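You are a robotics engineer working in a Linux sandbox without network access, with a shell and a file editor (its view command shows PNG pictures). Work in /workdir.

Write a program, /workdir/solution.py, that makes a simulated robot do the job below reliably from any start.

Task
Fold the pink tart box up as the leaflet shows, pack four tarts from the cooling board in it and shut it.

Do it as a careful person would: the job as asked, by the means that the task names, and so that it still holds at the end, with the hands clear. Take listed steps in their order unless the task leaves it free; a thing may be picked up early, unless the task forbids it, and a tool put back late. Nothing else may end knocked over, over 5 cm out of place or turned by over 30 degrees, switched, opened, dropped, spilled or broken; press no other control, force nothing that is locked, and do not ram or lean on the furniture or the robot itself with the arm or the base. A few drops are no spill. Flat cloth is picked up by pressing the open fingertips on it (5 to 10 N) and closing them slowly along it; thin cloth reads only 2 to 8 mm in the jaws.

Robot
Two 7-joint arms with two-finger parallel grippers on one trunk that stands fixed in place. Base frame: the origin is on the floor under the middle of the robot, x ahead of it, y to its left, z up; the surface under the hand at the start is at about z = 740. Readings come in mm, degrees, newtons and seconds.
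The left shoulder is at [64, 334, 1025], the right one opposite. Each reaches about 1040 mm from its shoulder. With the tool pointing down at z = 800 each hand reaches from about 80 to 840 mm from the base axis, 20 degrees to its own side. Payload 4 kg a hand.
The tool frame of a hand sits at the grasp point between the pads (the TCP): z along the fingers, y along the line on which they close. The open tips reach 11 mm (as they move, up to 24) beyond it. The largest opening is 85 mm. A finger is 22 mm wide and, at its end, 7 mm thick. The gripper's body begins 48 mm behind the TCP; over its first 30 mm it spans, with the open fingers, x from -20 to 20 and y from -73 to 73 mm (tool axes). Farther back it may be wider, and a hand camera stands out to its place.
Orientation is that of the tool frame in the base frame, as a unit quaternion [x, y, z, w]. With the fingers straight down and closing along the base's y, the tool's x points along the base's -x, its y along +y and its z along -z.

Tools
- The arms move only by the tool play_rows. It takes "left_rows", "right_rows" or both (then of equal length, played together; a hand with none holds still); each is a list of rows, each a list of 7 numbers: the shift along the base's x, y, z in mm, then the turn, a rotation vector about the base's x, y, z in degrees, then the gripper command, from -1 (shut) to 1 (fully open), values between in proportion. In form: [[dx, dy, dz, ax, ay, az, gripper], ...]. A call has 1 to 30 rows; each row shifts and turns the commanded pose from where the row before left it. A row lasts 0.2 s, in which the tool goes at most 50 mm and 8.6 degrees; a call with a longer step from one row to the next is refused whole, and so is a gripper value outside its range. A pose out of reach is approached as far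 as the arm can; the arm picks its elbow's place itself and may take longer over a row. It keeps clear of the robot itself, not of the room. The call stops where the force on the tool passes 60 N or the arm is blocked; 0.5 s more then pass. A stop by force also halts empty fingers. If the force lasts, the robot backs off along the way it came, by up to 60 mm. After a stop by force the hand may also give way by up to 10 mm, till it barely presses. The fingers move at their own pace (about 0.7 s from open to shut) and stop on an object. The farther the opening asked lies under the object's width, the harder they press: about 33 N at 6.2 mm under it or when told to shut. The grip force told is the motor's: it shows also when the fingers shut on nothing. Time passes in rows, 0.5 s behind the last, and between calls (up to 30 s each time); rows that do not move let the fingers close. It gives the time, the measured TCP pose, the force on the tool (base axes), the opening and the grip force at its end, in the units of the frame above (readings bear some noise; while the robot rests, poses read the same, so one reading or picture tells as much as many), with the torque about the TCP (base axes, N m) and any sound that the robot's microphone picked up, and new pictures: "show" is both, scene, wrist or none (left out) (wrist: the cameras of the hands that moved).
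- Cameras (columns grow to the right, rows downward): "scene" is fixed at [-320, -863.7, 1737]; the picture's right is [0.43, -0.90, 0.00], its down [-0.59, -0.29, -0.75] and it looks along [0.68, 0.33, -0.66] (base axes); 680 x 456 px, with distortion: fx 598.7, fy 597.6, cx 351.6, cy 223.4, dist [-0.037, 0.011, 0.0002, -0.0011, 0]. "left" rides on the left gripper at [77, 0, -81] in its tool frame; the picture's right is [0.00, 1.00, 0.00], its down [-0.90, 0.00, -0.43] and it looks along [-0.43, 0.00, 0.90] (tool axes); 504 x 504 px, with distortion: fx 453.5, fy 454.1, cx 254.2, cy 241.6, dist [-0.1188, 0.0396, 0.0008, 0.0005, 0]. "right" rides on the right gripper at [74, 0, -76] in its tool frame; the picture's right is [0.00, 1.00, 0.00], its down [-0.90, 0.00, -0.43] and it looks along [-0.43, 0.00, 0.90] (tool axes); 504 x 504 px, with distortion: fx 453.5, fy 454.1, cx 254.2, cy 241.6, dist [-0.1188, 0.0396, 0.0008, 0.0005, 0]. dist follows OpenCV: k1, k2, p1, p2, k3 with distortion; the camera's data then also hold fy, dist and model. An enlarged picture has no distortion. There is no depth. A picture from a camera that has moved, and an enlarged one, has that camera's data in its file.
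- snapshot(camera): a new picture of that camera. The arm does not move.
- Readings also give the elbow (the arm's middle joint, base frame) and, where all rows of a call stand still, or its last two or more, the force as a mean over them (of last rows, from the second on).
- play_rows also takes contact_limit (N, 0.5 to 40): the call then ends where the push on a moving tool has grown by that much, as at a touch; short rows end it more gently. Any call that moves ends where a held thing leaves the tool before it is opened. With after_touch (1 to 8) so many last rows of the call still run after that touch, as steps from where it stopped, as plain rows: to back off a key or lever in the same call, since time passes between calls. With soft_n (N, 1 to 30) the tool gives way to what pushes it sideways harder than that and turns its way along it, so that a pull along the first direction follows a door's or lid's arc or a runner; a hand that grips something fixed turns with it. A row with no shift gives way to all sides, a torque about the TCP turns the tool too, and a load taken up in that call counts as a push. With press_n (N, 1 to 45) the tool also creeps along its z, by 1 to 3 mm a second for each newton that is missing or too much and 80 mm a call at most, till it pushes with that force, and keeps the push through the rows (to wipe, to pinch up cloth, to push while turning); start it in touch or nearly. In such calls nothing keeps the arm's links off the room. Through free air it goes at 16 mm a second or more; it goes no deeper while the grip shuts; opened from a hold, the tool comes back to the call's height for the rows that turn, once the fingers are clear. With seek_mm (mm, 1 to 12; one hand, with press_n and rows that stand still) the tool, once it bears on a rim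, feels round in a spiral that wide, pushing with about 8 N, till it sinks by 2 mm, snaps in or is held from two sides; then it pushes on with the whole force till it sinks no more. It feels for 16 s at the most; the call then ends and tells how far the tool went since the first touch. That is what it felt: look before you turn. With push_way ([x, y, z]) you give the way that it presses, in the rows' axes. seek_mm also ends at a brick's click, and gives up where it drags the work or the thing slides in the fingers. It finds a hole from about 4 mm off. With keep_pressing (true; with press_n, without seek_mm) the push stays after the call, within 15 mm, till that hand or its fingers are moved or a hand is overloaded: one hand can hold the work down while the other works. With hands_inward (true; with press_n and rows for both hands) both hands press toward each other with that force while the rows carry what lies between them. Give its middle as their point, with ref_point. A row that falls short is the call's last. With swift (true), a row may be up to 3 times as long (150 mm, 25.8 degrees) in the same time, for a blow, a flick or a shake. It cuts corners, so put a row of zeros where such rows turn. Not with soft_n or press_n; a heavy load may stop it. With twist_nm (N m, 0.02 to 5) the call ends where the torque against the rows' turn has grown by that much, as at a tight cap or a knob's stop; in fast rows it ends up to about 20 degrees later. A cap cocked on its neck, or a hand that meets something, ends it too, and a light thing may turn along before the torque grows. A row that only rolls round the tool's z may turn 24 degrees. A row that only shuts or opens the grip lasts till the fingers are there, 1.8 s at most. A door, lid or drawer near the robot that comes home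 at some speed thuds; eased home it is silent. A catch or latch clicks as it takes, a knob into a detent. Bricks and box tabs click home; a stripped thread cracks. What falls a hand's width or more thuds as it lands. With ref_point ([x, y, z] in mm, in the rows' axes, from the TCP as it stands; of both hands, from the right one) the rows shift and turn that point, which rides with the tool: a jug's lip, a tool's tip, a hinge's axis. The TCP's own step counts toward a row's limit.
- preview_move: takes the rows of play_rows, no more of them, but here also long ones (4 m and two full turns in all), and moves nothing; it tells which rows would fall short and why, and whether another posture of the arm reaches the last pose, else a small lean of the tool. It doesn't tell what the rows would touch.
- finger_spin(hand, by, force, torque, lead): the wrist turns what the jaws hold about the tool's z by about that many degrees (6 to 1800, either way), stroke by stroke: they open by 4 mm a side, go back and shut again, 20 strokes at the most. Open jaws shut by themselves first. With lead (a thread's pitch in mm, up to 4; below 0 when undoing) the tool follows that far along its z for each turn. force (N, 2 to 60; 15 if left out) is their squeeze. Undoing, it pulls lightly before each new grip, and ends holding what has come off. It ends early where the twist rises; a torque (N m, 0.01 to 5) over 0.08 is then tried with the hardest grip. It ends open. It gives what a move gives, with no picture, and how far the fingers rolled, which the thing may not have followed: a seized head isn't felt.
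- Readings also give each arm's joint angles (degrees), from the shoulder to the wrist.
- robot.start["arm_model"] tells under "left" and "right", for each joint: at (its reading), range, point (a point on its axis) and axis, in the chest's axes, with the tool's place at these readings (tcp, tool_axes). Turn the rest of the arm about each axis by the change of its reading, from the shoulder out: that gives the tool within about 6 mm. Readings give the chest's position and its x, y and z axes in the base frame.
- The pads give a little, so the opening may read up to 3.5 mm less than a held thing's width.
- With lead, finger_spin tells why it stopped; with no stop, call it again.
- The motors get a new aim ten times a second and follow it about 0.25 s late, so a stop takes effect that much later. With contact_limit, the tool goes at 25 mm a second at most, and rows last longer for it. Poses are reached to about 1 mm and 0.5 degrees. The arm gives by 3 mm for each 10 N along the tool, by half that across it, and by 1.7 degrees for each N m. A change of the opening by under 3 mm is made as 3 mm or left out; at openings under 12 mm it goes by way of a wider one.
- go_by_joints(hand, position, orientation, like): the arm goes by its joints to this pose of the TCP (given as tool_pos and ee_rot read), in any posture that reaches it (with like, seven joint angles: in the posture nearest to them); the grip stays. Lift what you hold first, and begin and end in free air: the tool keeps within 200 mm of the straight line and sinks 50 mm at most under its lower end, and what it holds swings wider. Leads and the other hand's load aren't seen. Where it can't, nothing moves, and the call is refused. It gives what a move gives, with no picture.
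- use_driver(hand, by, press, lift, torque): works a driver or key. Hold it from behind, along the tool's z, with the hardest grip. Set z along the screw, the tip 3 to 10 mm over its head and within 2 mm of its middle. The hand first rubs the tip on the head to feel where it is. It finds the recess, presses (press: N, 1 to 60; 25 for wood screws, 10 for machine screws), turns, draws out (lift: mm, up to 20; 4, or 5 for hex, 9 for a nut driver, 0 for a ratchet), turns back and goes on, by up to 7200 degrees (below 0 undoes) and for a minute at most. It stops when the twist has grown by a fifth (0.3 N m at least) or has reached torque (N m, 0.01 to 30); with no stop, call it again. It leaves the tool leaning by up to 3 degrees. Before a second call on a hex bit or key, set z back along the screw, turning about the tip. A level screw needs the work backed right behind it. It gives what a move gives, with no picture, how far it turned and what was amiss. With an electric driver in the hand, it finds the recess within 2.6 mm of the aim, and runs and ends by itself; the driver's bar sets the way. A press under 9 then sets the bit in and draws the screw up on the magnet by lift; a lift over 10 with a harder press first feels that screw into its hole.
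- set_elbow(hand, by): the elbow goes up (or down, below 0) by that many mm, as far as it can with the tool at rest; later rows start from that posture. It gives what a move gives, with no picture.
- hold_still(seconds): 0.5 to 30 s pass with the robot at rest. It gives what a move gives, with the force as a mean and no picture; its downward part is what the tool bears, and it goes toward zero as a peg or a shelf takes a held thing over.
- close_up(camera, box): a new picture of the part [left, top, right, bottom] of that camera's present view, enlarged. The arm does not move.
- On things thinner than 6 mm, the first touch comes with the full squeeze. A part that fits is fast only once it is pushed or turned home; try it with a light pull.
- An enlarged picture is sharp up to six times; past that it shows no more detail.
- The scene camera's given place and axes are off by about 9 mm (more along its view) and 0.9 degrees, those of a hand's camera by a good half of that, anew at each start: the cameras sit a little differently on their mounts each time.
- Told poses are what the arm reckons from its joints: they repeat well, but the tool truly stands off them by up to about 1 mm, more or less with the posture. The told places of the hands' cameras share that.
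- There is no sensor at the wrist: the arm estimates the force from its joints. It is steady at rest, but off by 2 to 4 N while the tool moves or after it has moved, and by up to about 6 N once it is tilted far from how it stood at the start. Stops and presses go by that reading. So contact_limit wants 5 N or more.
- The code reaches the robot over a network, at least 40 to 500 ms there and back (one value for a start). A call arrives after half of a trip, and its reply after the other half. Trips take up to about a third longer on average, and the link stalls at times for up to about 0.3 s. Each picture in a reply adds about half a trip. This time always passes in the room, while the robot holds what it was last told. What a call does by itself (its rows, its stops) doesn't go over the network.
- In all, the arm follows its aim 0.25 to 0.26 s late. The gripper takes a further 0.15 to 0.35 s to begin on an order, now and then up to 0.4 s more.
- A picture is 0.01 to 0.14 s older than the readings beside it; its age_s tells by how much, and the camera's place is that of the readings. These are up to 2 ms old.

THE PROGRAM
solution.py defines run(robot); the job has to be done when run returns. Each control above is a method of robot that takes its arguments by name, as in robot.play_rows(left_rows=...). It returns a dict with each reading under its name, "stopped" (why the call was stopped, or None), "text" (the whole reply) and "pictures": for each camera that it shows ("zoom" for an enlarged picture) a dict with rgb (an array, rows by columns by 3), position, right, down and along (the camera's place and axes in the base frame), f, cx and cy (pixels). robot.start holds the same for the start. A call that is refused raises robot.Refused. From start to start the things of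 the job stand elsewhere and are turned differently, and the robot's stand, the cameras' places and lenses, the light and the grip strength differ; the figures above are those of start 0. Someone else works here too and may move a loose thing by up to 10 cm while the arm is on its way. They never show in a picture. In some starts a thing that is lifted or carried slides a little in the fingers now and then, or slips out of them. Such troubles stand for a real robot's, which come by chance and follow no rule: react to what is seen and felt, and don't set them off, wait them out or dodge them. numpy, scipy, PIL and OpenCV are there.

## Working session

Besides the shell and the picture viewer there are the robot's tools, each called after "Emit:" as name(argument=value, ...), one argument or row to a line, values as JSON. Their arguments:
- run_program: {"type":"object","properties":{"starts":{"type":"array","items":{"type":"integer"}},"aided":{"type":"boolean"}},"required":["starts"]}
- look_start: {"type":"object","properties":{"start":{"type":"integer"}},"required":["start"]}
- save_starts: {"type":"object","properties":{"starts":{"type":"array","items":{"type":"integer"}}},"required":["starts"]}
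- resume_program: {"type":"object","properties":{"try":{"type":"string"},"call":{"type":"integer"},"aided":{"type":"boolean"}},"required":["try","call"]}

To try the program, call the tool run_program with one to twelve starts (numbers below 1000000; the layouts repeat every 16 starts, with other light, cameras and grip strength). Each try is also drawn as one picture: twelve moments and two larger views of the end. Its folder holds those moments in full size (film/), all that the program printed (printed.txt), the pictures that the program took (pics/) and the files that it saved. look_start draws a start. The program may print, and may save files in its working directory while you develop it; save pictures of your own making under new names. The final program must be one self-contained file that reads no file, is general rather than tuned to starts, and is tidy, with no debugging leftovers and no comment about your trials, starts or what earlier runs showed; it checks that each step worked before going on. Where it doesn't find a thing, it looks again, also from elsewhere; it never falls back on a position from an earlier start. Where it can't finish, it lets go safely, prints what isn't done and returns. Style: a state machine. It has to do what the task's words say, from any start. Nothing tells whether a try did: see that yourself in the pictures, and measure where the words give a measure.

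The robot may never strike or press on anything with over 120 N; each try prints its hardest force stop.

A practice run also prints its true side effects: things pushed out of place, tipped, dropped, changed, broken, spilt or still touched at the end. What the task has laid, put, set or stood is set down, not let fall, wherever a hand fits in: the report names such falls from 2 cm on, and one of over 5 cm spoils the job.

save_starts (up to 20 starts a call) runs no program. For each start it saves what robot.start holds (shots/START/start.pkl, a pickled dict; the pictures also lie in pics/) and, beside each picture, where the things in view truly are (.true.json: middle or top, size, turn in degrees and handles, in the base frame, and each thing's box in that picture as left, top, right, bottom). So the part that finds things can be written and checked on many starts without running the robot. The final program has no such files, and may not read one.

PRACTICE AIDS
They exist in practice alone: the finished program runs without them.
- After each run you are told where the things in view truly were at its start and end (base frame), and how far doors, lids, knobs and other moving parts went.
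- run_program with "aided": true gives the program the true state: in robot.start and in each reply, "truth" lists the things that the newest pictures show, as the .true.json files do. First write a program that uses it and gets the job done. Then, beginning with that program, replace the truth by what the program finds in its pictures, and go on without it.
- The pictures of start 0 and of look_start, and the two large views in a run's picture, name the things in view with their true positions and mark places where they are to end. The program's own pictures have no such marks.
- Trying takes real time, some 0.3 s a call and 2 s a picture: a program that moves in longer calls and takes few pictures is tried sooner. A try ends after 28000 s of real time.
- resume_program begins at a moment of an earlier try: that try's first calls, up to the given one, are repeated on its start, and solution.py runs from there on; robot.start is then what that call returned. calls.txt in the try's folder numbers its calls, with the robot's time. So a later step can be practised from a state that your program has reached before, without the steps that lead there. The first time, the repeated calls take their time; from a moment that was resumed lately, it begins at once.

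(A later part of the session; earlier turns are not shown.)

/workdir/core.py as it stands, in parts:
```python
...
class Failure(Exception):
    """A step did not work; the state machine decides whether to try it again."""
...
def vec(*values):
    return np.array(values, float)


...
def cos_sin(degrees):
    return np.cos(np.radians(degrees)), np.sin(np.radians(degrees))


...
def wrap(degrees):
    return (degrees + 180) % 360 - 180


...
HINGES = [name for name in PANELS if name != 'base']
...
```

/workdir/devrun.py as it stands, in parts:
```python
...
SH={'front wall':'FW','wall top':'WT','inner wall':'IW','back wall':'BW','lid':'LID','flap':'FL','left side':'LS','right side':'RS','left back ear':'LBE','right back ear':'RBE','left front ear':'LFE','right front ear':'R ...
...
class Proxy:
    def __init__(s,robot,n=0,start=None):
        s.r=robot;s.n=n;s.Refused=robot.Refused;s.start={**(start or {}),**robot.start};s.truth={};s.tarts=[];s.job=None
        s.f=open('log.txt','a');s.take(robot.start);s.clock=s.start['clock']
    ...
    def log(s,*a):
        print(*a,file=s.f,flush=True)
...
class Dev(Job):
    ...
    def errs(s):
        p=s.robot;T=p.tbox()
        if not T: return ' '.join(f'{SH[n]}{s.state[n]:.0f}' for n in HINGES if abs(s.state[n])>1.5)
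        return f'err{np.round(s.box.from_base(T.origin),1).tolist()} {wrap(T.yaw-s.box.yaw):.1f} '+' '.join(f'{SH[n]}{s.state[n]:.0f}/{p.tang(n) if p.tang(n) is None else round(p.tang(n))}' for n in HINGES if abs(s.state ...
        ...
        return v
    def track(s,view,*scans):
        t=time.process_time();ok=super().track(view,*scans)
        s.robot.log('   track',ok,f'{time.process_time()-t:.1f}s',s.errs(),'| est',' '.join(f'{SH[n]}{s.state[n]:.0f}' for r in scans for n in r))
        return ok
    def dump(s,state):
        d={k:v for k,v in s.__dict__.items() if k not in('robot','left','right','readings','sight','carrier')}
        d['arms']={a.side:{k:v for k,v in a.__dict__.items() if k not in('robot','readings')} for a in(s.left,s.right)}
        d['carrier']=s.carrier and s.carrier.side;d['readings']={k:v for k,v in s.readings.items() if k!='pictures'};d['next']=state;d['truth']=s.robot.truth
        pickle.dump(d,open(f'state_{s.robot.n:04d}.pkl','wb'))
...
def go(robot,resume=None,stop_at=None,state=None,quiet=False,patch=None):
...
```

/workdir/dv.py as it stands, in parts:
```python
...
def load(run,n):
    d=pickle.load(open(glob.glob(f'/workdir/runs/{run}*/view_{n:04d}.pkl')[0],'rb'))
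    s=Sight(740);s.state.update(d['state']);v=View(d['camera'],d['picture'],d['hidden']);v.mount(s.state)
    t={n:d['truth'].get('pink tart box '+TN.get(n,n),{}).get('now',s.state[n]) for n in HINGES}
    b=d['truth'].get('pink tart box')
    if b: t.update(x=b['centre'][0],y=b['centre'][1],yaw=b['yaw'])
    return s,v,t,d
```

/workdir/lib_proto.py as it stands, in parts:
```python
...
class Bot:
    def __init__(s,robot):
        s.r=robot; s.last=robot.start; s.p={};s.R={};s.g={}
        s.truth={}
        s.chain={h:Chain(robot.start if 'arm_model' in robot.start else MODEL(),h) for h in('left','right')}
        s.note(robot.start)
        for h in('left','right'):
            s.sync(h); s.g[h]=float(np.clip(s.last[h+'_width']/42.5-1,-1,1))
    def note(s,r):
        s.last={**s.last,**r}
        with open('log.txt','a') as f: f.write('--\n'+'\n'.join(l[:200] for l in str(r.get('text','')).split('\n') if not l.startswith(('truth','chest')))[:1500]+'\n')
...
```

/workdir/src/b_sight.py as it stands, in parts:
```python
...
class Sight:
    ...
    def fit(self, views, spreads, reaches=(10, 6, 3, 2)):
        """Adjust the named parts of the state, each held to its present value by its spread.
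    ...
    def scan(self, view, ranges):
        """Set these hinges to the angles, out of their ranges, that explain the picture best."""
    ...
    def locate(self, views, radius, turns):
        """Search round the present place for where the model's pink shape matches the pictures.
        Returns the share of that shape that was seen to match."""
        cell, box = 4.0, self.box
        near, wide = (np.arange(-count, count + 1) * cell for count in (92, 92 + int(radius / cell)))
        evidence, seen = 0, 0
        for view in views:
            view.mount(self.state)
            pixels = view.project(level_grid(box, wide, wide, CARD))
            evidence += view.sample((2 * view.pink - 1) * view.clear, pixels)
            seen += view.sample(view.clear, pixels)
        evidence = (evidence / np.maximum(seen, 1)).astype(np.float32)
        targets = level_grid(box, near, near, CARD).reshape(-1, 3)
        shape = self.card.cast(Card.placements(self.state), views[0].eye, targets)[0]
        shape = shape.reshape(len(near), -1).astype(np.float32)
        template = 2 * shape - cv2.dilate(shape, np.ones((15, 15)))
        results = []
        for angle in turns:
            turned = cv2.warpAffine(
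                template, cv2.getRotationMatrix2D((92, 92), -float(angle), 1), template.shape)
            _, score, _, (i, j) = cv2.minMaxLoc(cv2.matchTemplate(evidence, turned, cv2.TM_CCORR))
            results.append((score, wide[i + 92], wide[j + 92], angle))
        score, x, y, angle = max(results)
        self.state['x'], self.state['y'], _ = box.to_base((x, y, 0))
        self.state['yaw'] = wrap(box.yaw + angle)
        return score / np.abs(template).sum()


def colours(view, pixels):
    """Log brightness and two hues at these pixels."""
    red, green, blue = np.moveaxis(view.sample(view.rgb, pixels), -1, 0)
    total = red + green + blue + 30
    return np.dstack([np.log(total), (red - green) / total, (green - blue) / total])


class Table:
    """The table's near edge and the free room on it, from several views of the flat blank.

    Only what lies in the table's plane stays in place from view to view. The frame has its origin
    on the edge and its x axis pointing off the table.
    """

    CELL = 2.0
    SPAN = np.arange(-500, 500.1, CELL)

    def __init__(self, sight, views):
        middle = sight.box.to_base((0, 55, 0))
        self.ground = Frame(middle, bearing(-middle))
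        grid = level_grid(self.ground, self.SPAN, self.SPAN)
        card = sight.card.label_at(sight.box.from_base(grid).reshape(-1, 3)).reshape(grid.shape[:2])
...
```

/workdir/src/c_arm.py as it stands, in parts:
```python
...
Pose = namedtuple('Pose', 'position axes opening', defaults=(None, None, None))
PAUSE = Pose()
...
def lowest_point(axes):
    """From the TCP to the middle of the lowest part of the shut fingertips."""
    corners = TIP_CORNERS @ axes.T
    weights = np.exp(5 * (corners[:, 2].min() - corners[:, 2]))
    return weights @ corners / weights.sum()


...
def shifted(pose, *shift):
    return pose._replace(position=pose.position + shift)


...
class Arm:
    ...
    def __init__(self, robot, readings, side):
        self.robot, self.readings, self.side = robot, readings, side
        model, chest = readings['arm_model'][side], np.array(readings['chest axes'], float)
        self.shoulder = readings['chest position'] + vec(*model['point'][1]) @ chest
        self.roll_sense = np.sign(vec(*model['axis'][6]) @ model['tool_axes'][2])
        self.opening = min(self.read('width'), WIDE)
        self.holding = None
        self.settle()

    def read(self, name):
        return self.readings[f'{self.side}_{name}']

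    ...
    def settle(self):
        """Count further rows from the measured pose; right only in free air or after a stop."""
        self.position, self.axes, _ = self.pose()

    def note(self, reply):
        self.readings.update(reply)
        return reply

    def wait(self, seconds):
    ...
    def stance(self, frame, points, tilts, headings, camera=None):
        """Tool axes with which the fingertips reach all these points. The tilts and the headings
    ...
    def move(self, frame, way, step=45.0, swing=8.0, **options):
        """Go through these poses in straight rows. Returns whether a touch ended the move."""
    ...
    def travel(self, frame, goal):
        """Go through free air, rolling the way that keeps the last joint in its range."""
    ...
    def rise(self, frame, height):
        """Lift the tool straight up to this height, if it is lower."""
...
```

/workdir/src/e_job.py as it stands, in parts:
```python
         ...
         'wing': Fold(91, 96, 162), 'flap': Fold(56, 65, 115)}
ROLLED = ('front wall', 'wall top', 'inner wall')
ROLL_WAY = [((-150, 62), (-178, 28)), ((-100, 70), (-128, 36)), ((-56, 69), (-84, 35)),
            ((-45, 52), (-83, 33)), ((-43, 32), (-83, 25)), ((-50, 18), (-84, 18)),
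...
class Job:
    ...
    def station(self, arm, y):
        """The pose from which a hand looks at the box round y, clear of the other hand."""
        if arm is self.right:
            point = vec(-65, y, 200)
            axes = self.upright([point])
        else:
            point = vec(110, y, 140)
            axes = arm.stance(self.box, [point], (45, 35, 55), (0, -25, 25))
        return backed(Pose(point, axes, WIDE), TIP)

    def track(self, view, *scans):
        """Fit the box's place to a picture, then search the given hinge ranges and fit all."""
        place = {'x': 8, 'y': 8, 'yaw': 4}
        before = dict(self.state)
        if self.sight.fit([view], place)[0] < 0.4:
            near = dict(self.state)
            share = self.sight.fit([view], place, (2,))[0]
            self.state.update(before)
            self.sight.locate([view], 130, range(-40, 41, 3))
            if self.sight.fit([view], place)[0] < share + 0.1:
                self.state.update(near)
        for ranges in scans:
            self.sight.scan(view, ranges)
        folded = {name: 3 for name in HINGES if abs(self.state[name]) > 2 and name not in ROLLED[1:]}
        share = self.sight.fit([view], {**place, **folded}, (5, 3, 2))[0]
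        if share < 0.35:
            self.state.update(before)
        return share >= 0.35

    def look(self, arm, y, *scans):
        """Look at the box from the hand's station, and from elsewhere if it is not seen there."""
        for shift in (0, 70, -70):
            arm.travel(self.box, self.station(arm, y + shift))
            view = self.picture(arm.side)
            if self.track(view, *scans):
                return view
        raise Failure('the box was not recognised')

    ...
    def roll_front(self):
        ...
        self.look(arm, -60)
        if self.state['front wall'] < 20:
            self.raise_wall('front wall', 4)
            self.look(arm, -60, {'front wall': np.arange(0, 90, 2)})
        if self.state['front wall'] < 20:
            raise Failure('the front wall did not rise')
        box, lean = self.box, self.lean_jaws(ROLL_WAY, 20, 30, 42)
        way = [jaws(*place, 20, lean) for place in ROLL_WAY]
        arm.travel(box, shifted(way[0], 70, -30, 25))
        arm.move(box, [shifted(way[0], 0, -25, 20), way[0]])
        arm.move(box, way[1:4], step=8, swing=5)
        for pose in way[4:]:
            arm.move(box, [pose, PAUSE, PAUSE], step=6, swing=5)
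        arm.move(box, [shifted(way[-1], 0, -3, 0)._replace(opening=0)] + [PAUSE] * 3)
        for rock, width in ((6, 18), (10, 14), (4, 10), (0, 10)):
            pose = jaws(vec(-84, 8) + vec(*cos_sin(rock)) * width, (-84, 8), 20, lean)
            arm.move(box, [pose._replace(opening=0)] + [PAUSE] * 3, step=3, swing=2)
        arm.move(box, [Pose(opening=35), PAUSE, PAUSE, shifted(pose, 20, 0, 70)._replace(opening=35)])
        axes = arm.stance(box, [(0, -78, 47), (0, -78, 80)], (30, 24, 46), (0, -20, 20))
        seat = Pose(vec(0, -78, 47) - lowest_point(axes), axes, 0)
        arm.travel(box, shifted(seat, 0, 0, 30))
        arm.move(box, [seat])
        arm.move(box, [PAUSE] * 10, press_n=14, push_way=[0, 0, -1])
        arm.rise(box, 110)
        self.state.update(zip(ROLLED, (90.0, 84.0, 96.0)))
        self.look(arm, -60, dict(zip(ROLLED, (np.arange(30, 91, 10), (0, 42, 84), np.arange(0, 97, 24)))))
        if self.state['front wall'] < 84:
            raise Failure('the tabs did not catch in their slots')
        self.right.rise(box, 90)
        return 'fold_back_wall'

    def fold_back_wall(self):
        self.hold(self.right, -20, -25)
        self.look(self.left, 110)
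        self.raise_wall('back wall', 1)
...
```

View /workdir/v/s.png

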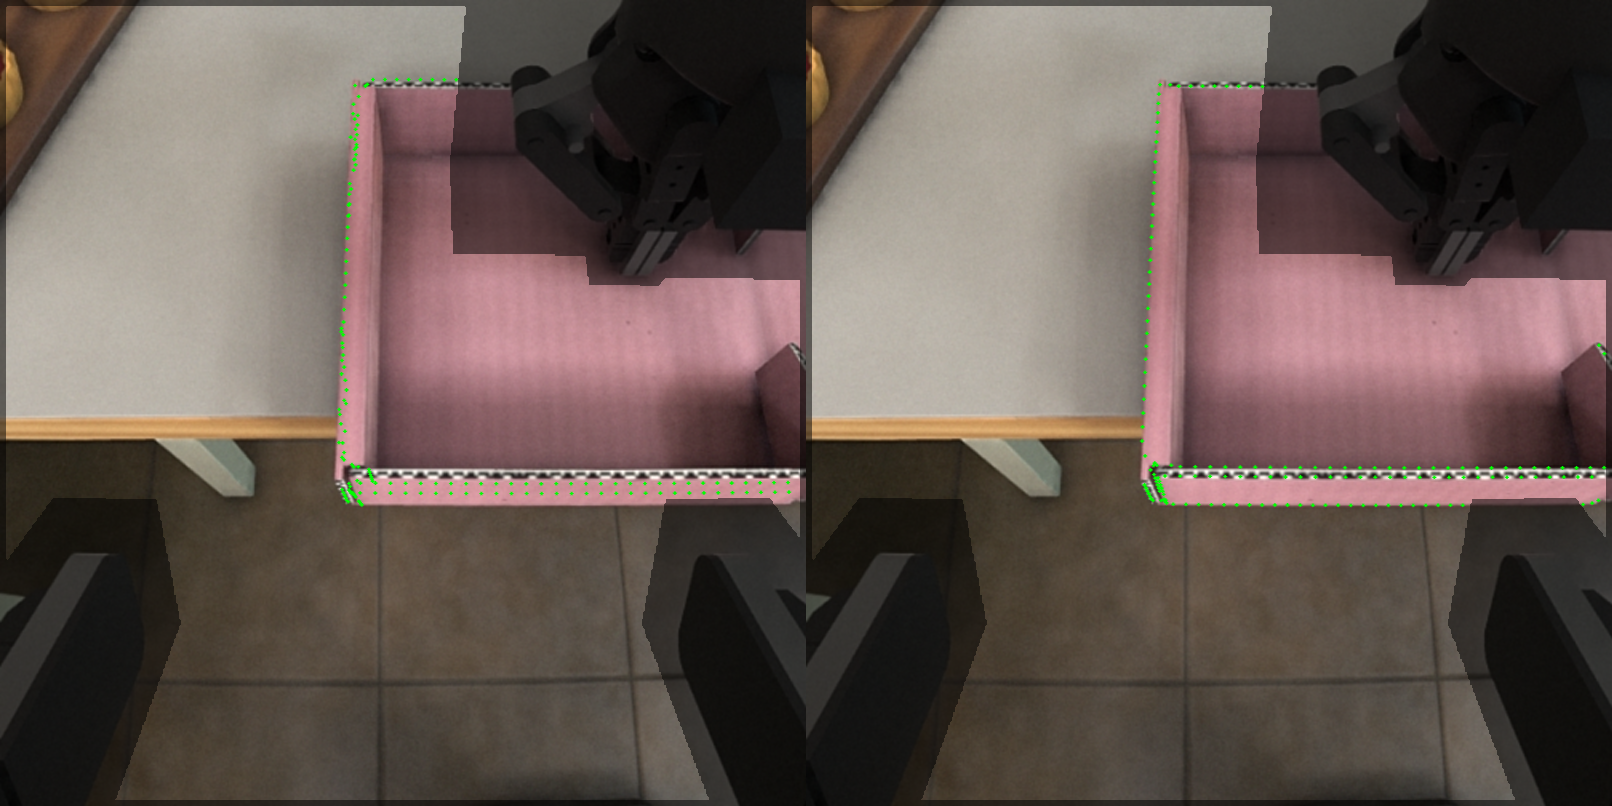

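```bash
cd /workdir; python - <<'E'
s=open('src/e_job.py').read()
old=s[s.index("    def track(self, view, *scans):"):s.index("    def look(self, arm, y, *scans):")]
s=s.replace(old,"")
s=s.replace("self.track(","self.sight.track(")
s=s.replace("point = vec(110, y, 140)","point = vec(115, y, 185)")
old=s[s.index("        axes = arm.stance(box, [(0, -78, 47), (0, -78, 80)]"):s.index("        self.right.rise(box, 90)\n        return 'fold_back_wall'")]
new='''        axes = arm.stance(box, [(0, -78, 47), (0, -78, 80)], (30, 24, 46), (0, -20, 20))
        for x in (0, -41, 41):
            seat = Pose(vec(x, -78, 47) - lowest_point(axes), axes, 0)
            arm.travel(box, shifted(seat, 0, 0, 30))
            arm.move(box, [seat])
            arm.move(box, [PAUSE] * 10, press_n=14, push_way=[0, 0, -1])
            arm.rise(box, 110)
            if arm.clicks >= 2:
                break
        self.state.update(LATCHED)
        self.look(arm, -40, {'front wall': np.arange(30, 91, 5), 'wall top': (42, 84),
                             'inner wall': (32, 64, 96)})
        if self.state['front wall'] < 83:
            raise Failure('the tabs did not catch in their slots')
        self.state.update(LATCHED)
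'''
s=s.replace(old,new)
s=s.replace("""ROLLED = ('front wall', 'wall top', 'inner wall')
""","""LATCHED = {'front wall': 90.0, 'wall top': 84.0, 'inner wall': 96.0, 'left side': 90.0,
           'right side': 90.0, 'left front ear': 90.0, 'right front ear': 90.0}
""")
s=s.replace("        arm.travel(box, shifted(way[0], 70, -30, 25))\n","        arm.clicks = 0\n        arm.travel(box, shifted(way[0], 70, -30, 25))\n")
open('src/e_job.py','w').write(s)
s=open('src/c_arm.py').read()
s=s.replace("        self.holding = None\n        self.settle()","        self.holding, self.clicks = None, 0\n        self.settle()")
s=s.replace("""        self.readings.update(reply)
""","""        self.readings.update(reply)
        self.clicks += ''.join(re.findall('heard:.*', reply['text'])).count('click')
""")
open('src/c_arm.py','w').write(s)
s=open('src/b_sight.py').read()
s=s.replace('''        return score / np.abs(template).sum()
''','''        return score / np.abs(template).sum()

    def track(self, view, *scans):
        """Bring the state up to a new picture, searching the given hinge ranges and, if the box is
        not where it was, ever more widely for its place. Returns whether it was recognised."""
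        place, before, results = {'x': 8, 'y': 8, 'yaw': 4}, dict(self.state), []
        for search in ('here', 'near', 'far'):
            self.state.update(before)
            if search == 'far':
                self.locate([view], 130, range(-40, 41, 3))
            if search != 'here':
                self.fit([view], place, (20, 12, 6, 3))
            for ranges in scans:
                self.scan(view, ranges)
            folded = {name: 3 for name in HINGES if abs(self.state[name]) > 2}
            self.fit([view], {**place, **folded}, (8, 5, 3, 2))
            share = self.fit([view], place, (2,))[0]
            results.append((share - 0.03 * len(results), dict(self.state)))
            if share > 0.75:
                break
        self.share, state = max(results, key=lambda result: result[0])
        self.state.update(state if self.share > 0.4 else before)
        return self.share > 0.4
''')
open('src/b_sight.py','w').write(s)
s=open('devrun.py').read()
old=s[s.index("    def track(s,view,*scans):"):s.index("    def dump(s,state):")]
s=s.replace(old,'''    def __init__(s,robot):
        super().__init__(robot);inner=s.sight.track
        def track(view,*scans):
            pickle.dump((dict(s.state),scans),open(f'scan_{robot.n:04d}.pkl','wb'))
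            t=time.process_time();ok=inner(view,*scans)
            s.robot.log('   track',ok,f'{s.sight.share:.2f} {time.process_time()-t:.1f}s',s.errs(),'| est',' '.join(f'{SH[n]}{s.state[n]:.0f}' for r in scans for n in r))
            return ok
        s.sight.track=track
''')
open('devrun.py','w').write(s)
E
cat > t5.py <<'E'
from dv import *
import time
from multiprocessing import Pool
def one(a):
    run,n=a;out=[]
    rng=np.random.default_rng(n)
    for mag in (0,6,6,15,40,90):
        s,v,t,d=load(run,n)
        s.state.update({k:t[k]+rng.normal(0,2)*(abs(t[k])>2) for k in HINGES})
        h=rng.uniform(0,360)
        s.state.update(x=t['x']+mag*cos_sin(h)[0],y=t['y']+mag*cos_sin(h)[1],yaw=t['yaw']+rng.normal(0,mag/6))
        ok=s.track(v)
        out.append(f"{s.share:.2f}/{np.hypot(s.state['x']-t['x'],s.state['y']-t['y']):4.1f}/{wrap(s.state['yaw']-t['yaw']):4.1f}")
    return f'{run} {n} {d["camera"][0]} '+'  '.join(out)
if __name__=='__main__':
    jobs=[(r,int(f[-8:-4])) for r in sys.argv[1:] for f in sorted(glob.glob(f'runs/{r}*/view_*.pkl'))]
    with Pool(4) as p:
        for l in p.imap(one,jobs): print(l)
E
nproc; OMP_NUM_THREADS=1 python t5.py 046
```

```text
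2
046 49 l 0.86/ 0.3/ 0.2  0.86/ 0.3/ 0.2  0.87/ 0.3/ 0.2  0.86/ 0.3/ 0.1  0.80/ 0.3/ 0.2  0.80/ 0.3/ 0.2
046 62 l 0.88/ 1.1/-0.3  0.88/ 1.1/-0.3  0.88/ 1.1/-0.3  0.88/ 1.4/-0.4  0.82/ 1.1/-0.3  0.82/ 1.1/-0.3
046 66 r 0.92/ 0.8/-0.2  0.91/ 0.8/-0.2  0.92/ 0.8/-0.2  0.88/ 0.8/-0.2  0.85/ 0.9/-0.2  0.86/ 0.8/-0.2
046 72 r 0.92/ 0.9/-0.2  0.92/ 0.9/-0.2  0.93/ 0.9/-0.2  0.93/ 0.9/-0.2  0.86/ 0.9/-0.2  0.86/ 0.9/-0.2
046 90 r 0.97/ 0.4/ 0.1  0.97/ 0.5/ 0.1  0.97/ 0.5/ 0.1  0.91/ 0.4/ 0.1  0.92/ 0.5/ 0.1  0.91/ 0.5/ 0.1
046 98 r 0.97/ 0.7/ 0.2  0.97/ 0.7/ 0.2  0.97/ 0.7/ 0.2  0.94/ 0.7/ 0.2  0.91/ 0.7/ 0.2  0.91/ 0.7/ 0.2
046 106 r 0.93/ 1.0/ 0.2  0.93/ 1.0/ 0.2  0.93/ 1.0/ 0.2  0.91/ 1.0/ 0.3  0.87/ 1.0/ 0.3  0.87/ 1.0/ 0.3
046 113 r 0.98/ 0.9/ 0.2  0.97/ 0.9/ 0.2  0.98/ 1.0/ 0.2  0.95/ 0.9/ 0.2  0.92/ 1.1/ 0.2  0.92/ 1.1/ 0.2
046 121 r 0.97/ 0.6/ 0.1  0.98/ 0.5/ 0.1  0.98/ 0.5/ 0.1  0.82/ 0.2/ 0.0  0.92/ 0.6/ 0.1  0.92/ 0.5/ 0.1
046 129 r 0.95/ 1.1/ 0.0  0.95/ 1.1/ 0.0  0.94/ 1.1/ 0.0  0.91/ 1.1/ 0.0  0.88/ 1.3/-0.0  0.88/ 1.2/-0.0
046 137 l 0.97/ 0.7/-0.2  0.98/ 0.7/-0.2  0.95/ 0.6/-0.1  0.95/ 0.6/-0.2  0.92/ 0.6/-0.2  0.92/ 0.8/-0.2
046 145 l 0.95/ 0.4/ 0.2  0.95/ 0.3/ 0.2  0.95/ 0.2/ 0.2  0.89/ 0.3/ 0.2  0.25/40.0/15.6  0.89/ 0.3/ 0.1
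046 165 l 0.80/ 1.8/ 0.2  0.87/ 1.0/ 0.1  0.85/ 1.1/ 0.2  0.84/ 1.4/ 0.1  0.75/ 1.4/ 0.1  0.84/ 1.3/ 0.1
```

```bash
cd /workdir; cat > solution.py <<'E'
import sys
sys.path.insert(0,'/workdir')
from devrun import go
def run(robot):
    def patch(j): j.left.clicks=j.right.clicks=0
    go(robot,resume=('046',131),patch=patch)
E
```

```text
(no output)
```

Emit:
resume_program(
  try="046_start4",
  call=131,
  aided=true,
)

```text
start 4: the program ran to its end; ended at 730 s after 257 calls; force stops 0; side effects: none; picture: runs/047_start4/film.png
truly, at the start (base frame, mm): pink tart box middle [597.0, -400.0, 741.0], turned 146.0 degrees; tart middle [779.0, -252.0, 759.0], turned -81.0 degrees; pink tart box inside top [596.0, -401.0, 743.0], turned 146.0 degrees; tart middle [815.0, -327.0, 759.0], turned -44.0 degrees; tart middle [743.0, -177.0, 759.0], turned -118.0 degrees; tart middle [707.0, -102.0, 759.0], turned -155.0 degrees; pink tart box lid middle [484.0, -566.0, 741.0], turned to 0.0 degrees (shut 90.0, open 0.0); pink tart box left lid wing middle [556.0, -618.0, 741.0], turned to 0.0 degrees (shut 90.0, open 0.0); pink tart box lid flap middle [431.0, -643.0, 741.0], turned to 0.0 degrees (shut 90.0, open 0.0); pink tart box right lid wing middle [409.0, -519.0, 741.0], turned to 0.0 degrees (shut 90.0, open 0.0); pink tart box back wall middle [539.0, -485.0, 741.0], turned to -0.0 degrees (shut 90.0, open 0.0); pink tart box left back ear middle [621.0, -540.0, 741.0], turned to 0.0 degrees (shut 90.0, open 0.0); pink tart box right back ear middle [459.0, -430.0, 741.0], turned to 0.0 degrees (shut 90.0, open 0.0); crate end middle [287.0, -731.0, 810.0], turned -135.0 degrees; tart box leaflet middle [754.0, -706.0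, 873.0], turned -119.0 degrees; pink tart box left side middle [679.0, -455.0, 741.0], turned to 0.0 degrees (shut 90.0, open 0.0)
truly, at the end (base frame, mm): pink tart box middle [526.0, -315.0, 741.0], turned 136.0 degrees; pink tart box inside top [524.0, -317.0, 743.0], turned 136.0 degrees; pink tart box right side middle [470.0, -263.0, 763.0], turned to 89.8 degrees (shut 90.0, open 0.0); pink tart box right lid wing middle [472.0, -270.0, 768.0], turned to 95.2 degrees (shut 90.0, open 0.0); pink tart box wall top middle [580.0, -259.0, 785.0], turned to 81.6 degrees (shut 90.0, open 0.0); pink tart box lid flap middle [574.0, -265.0, 767.0], turned to 86.4 degrees (shut 90.0, open 0.0); pink tart box inner wall middle [577.0, -261.0, 764.0], turned to 97.4 degrees (shut 90.0, open 0.0); pink tart box front wall middle [582.0, -256.0, 763.0], turned to 89.4 degrees (shut 90.0, open 0.0); pink tart box lid middle [521.0, -321.0, 784.0], turned to 93.1 degrees (shut 90.0, open 0.0); pink tart box right back ear middle [434.0, -336.0, 763.0], turned to 89.3 degrees (shut 90.0, open 0.0); pink tart box back wall middle [469.0, -375.0, 763.0], turned to 87.1 degrees (shut 90.0, open 0.0); pink tart box left back ear middle [509.0, -408.0, 763.0], turned to 89.3 degrees (shut 90.0, open 0.0); pink tart box left lid wing middle [574.0, -367.0, 768.0], turned to 95.4 degrees (shut 90.0, open 0.0); pink tart box left side middle [581.0, -368.0, 763.0], turned to 89.9 degrees (shut 90.0, open 0.0); cooling board middle [761.0, -215.0, 745.0], turned -155.0 degrees; crate end middle [287.0, -731.0, 810.0], turned -135.0 degrees
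truly, parts that move: pink tart box lid turns from 90 (shut) to 0 (open) degrees: 0 at the start, -20.6 to 93.1 on the way, 93.1 at the end; pink tart box left lid wing turns from 90 (shut) to 0 (open) degrees: 0 at the start, 0 to 165 on the way, 95.4 at the end; pink tart box lid flap turns from 90 (shut) to 0 (open) degrees: 0 at the start, 0 to 114.8 on the way, 86.4 at the end; pink tart box right lid wing turns from 90 (shut) to 0 (open) degrees: 0 at the start, -3.2 to 161.6 on the way, 95.2 at the end; pink tart box back wall turns from 90 (shut) to 0 (open) degrees: -0 at the start, -0 to 90.7 on the way, 87.1 at the end; pink tart box left back ear turns from 90 (shut) to 0 (open) degrees: 0 at the start, -65.6 to 157.9 on the way, 89.3 at the end; pink tart box right back ear turns from 90 (shut) to 0 (open) degrees: 0 at the start, -59.8 to 158.7 on the way, 89.3 at the end; pink tart box left side turns from 90 (shut) to 0 (open) degrees: 0 at the start, -0.1 to 156.6 on the way, 89.9 at the end
56 check_box err[-1.4, 1.1, 0.7] 0.6 BW32/39 LID0/-12 FL67/64 edge 36,42 | FW89 WT82 IW97 BW39 LID-12 FL64 LS90 LBE92 LFE90 LW96 RS90 RBE93 RFE90 RW96
c288 t560 find_tart err[-1.4, 0.7, 0.7] 0.5 BW33/39 LID0/-12 FL67/64 edge 36,42 | FW89 WT82 IW97 BW39 LID-12 FL64 LS90 LBE92 LFE90 LW96 RS90 RBE93 RFE90 RW96
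c290 t563 pick_tart err[-1.4, 0.7, 0.7] 0.5 BW33/39 LID0/-12 FL67/64 edge 36,42 | FW89 WT82 IW97 BW39 LID-12 FL64 LS90 LBE92 LFE90 LW96 RS90 RBE93 RFE90 RW96
c300 t576 place_tart err[-1.4, 0.7, 0.7] 0.5 BW33/39 LID0/-12 FL67/64 edge 36,42 | FW89 WT82 IW97 BW39 LID-12 FL64 LS90 LBE92 LFE90 LW96 RS90 RBE93 RFE90 RW96
c308 t588 check_box err[-1.4, 0.7, 0.7] 0.5 BW33/39 LID0/-12 FL67/64 edge 36,42 | FW89 WT82 IW97 BW39 LID-12 FL64 LS90 LBE92 LFE90 LW96 RS90 RBE93 RFE90 RW96
c310 t590 find_tart err[-1.1, 0.7, 0.7] 0.5 BW34/39 LID0/-12 FL67/64 edge 36,43 | FW89 WT82 IW97 BW39 LID-12 FL64 LS90 LBE92 LFE90 LW96 RS90 RBE93 RFE90 RW96
c312 t593 pick_tart err[-1.1, 0.7, 0.7] 0.5 BW34/39 LID0/-12 FL67/64 edge 36,43 | FW89 WT82 IW97 BW39 LID-12 FL64 LS90 LBE92 LFE90 LW96 RS90 RBE93 RFE90 RW96
c322 t605 place_tart err[-1.1, 0.7, 0.7] 0.5 BW34/39 LID0/-12 FL67/64 edge 36,43 | FW89 WT82 IW97 BW39 LID-12 FL64 LS90 LBE92 LFE90 LW96 RS90 RBE93 RFE90 RW96
c330 t617 check_box err[-1.1, 0.7, 0.7] 0.5 BW34/39 LID0/-12 FL67/64 edge 36,43 | FW89 WT82 IW97 BW39 LID-12 FL64 LS90 LBE92 LFE90 LW96 RS90 RBE93 RFE90 RW96
c332 t619 find_tart err[-1.5, 0.7, 0.7] 0.5 BW35/39 LID0/-12 FL67/64 edge 36,42 | FW89 WT82 IW97 BW39 LID-12 FL64 LS90 LBE92 LFE90 LW96 RS90 RBE93 RFE90 RW96
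c334 t622 pick_tart err[-1.5, 0.7, 0.7] 0.5 BW35/39 LID0/-12 FL67/64 edge 36,42 | FW89 WT82 IW97 BW39 LID-12 FL64 LS90 LBE92 LFE90 LW96 RS90 RBE93 RFE90 RW96
c344 t635 place_tart err[-1.5, 0.7, 0.7] 0.5 BW35/39 LID0/-12 FL67/64 edge 36,42 | FW89 WT82 IW97 BW39 LID-12 FL64 LS90 LBE92 LFE90 LW96 RS90 RBE93 RFE90 RW96
c352 t646 check_box err[-1.5, 0.7, 0.7] 0.5 BW35/39 LID0/-12 FL67/64 edge 36,42 | FW89 WT82 IW97 BW39 LID-12 FL64 LS90 LBE92 LFE90 LW96 RS90 RBE93 RFE90 RW96
c354 t648 shut_lid err[-1.2, 0.5, 0.7] 0.5 BW35/39 LID0/-12 FL67/64 edge 36,43 | FW89 WT82 IW97 BW39 LID-12 FL64 LS90 LBE92 LFE90 LW96 RS90 RBE93 RFE90 RW96
c378 t699 stow_box err[0.2, 0.5, 0.7] 0.5 LBE92/89 RBE93/89 edge 36,43 | FW89 WT82 IW97 BW87 LID93 FL86 LS90 LBE89 LFE90 LW95 RS90 RBE89 RFE90 RW95
end c388 t730 real 362s err[-0.5, -1.5, 0.7] -0.4 LBE92/89 RBE93/89 | FW89 WT82 IW97 BW87 LID93 FL86 LS90 LBE89 LFE90 LW95 RS90 RBE89 RFE90 RW95
```

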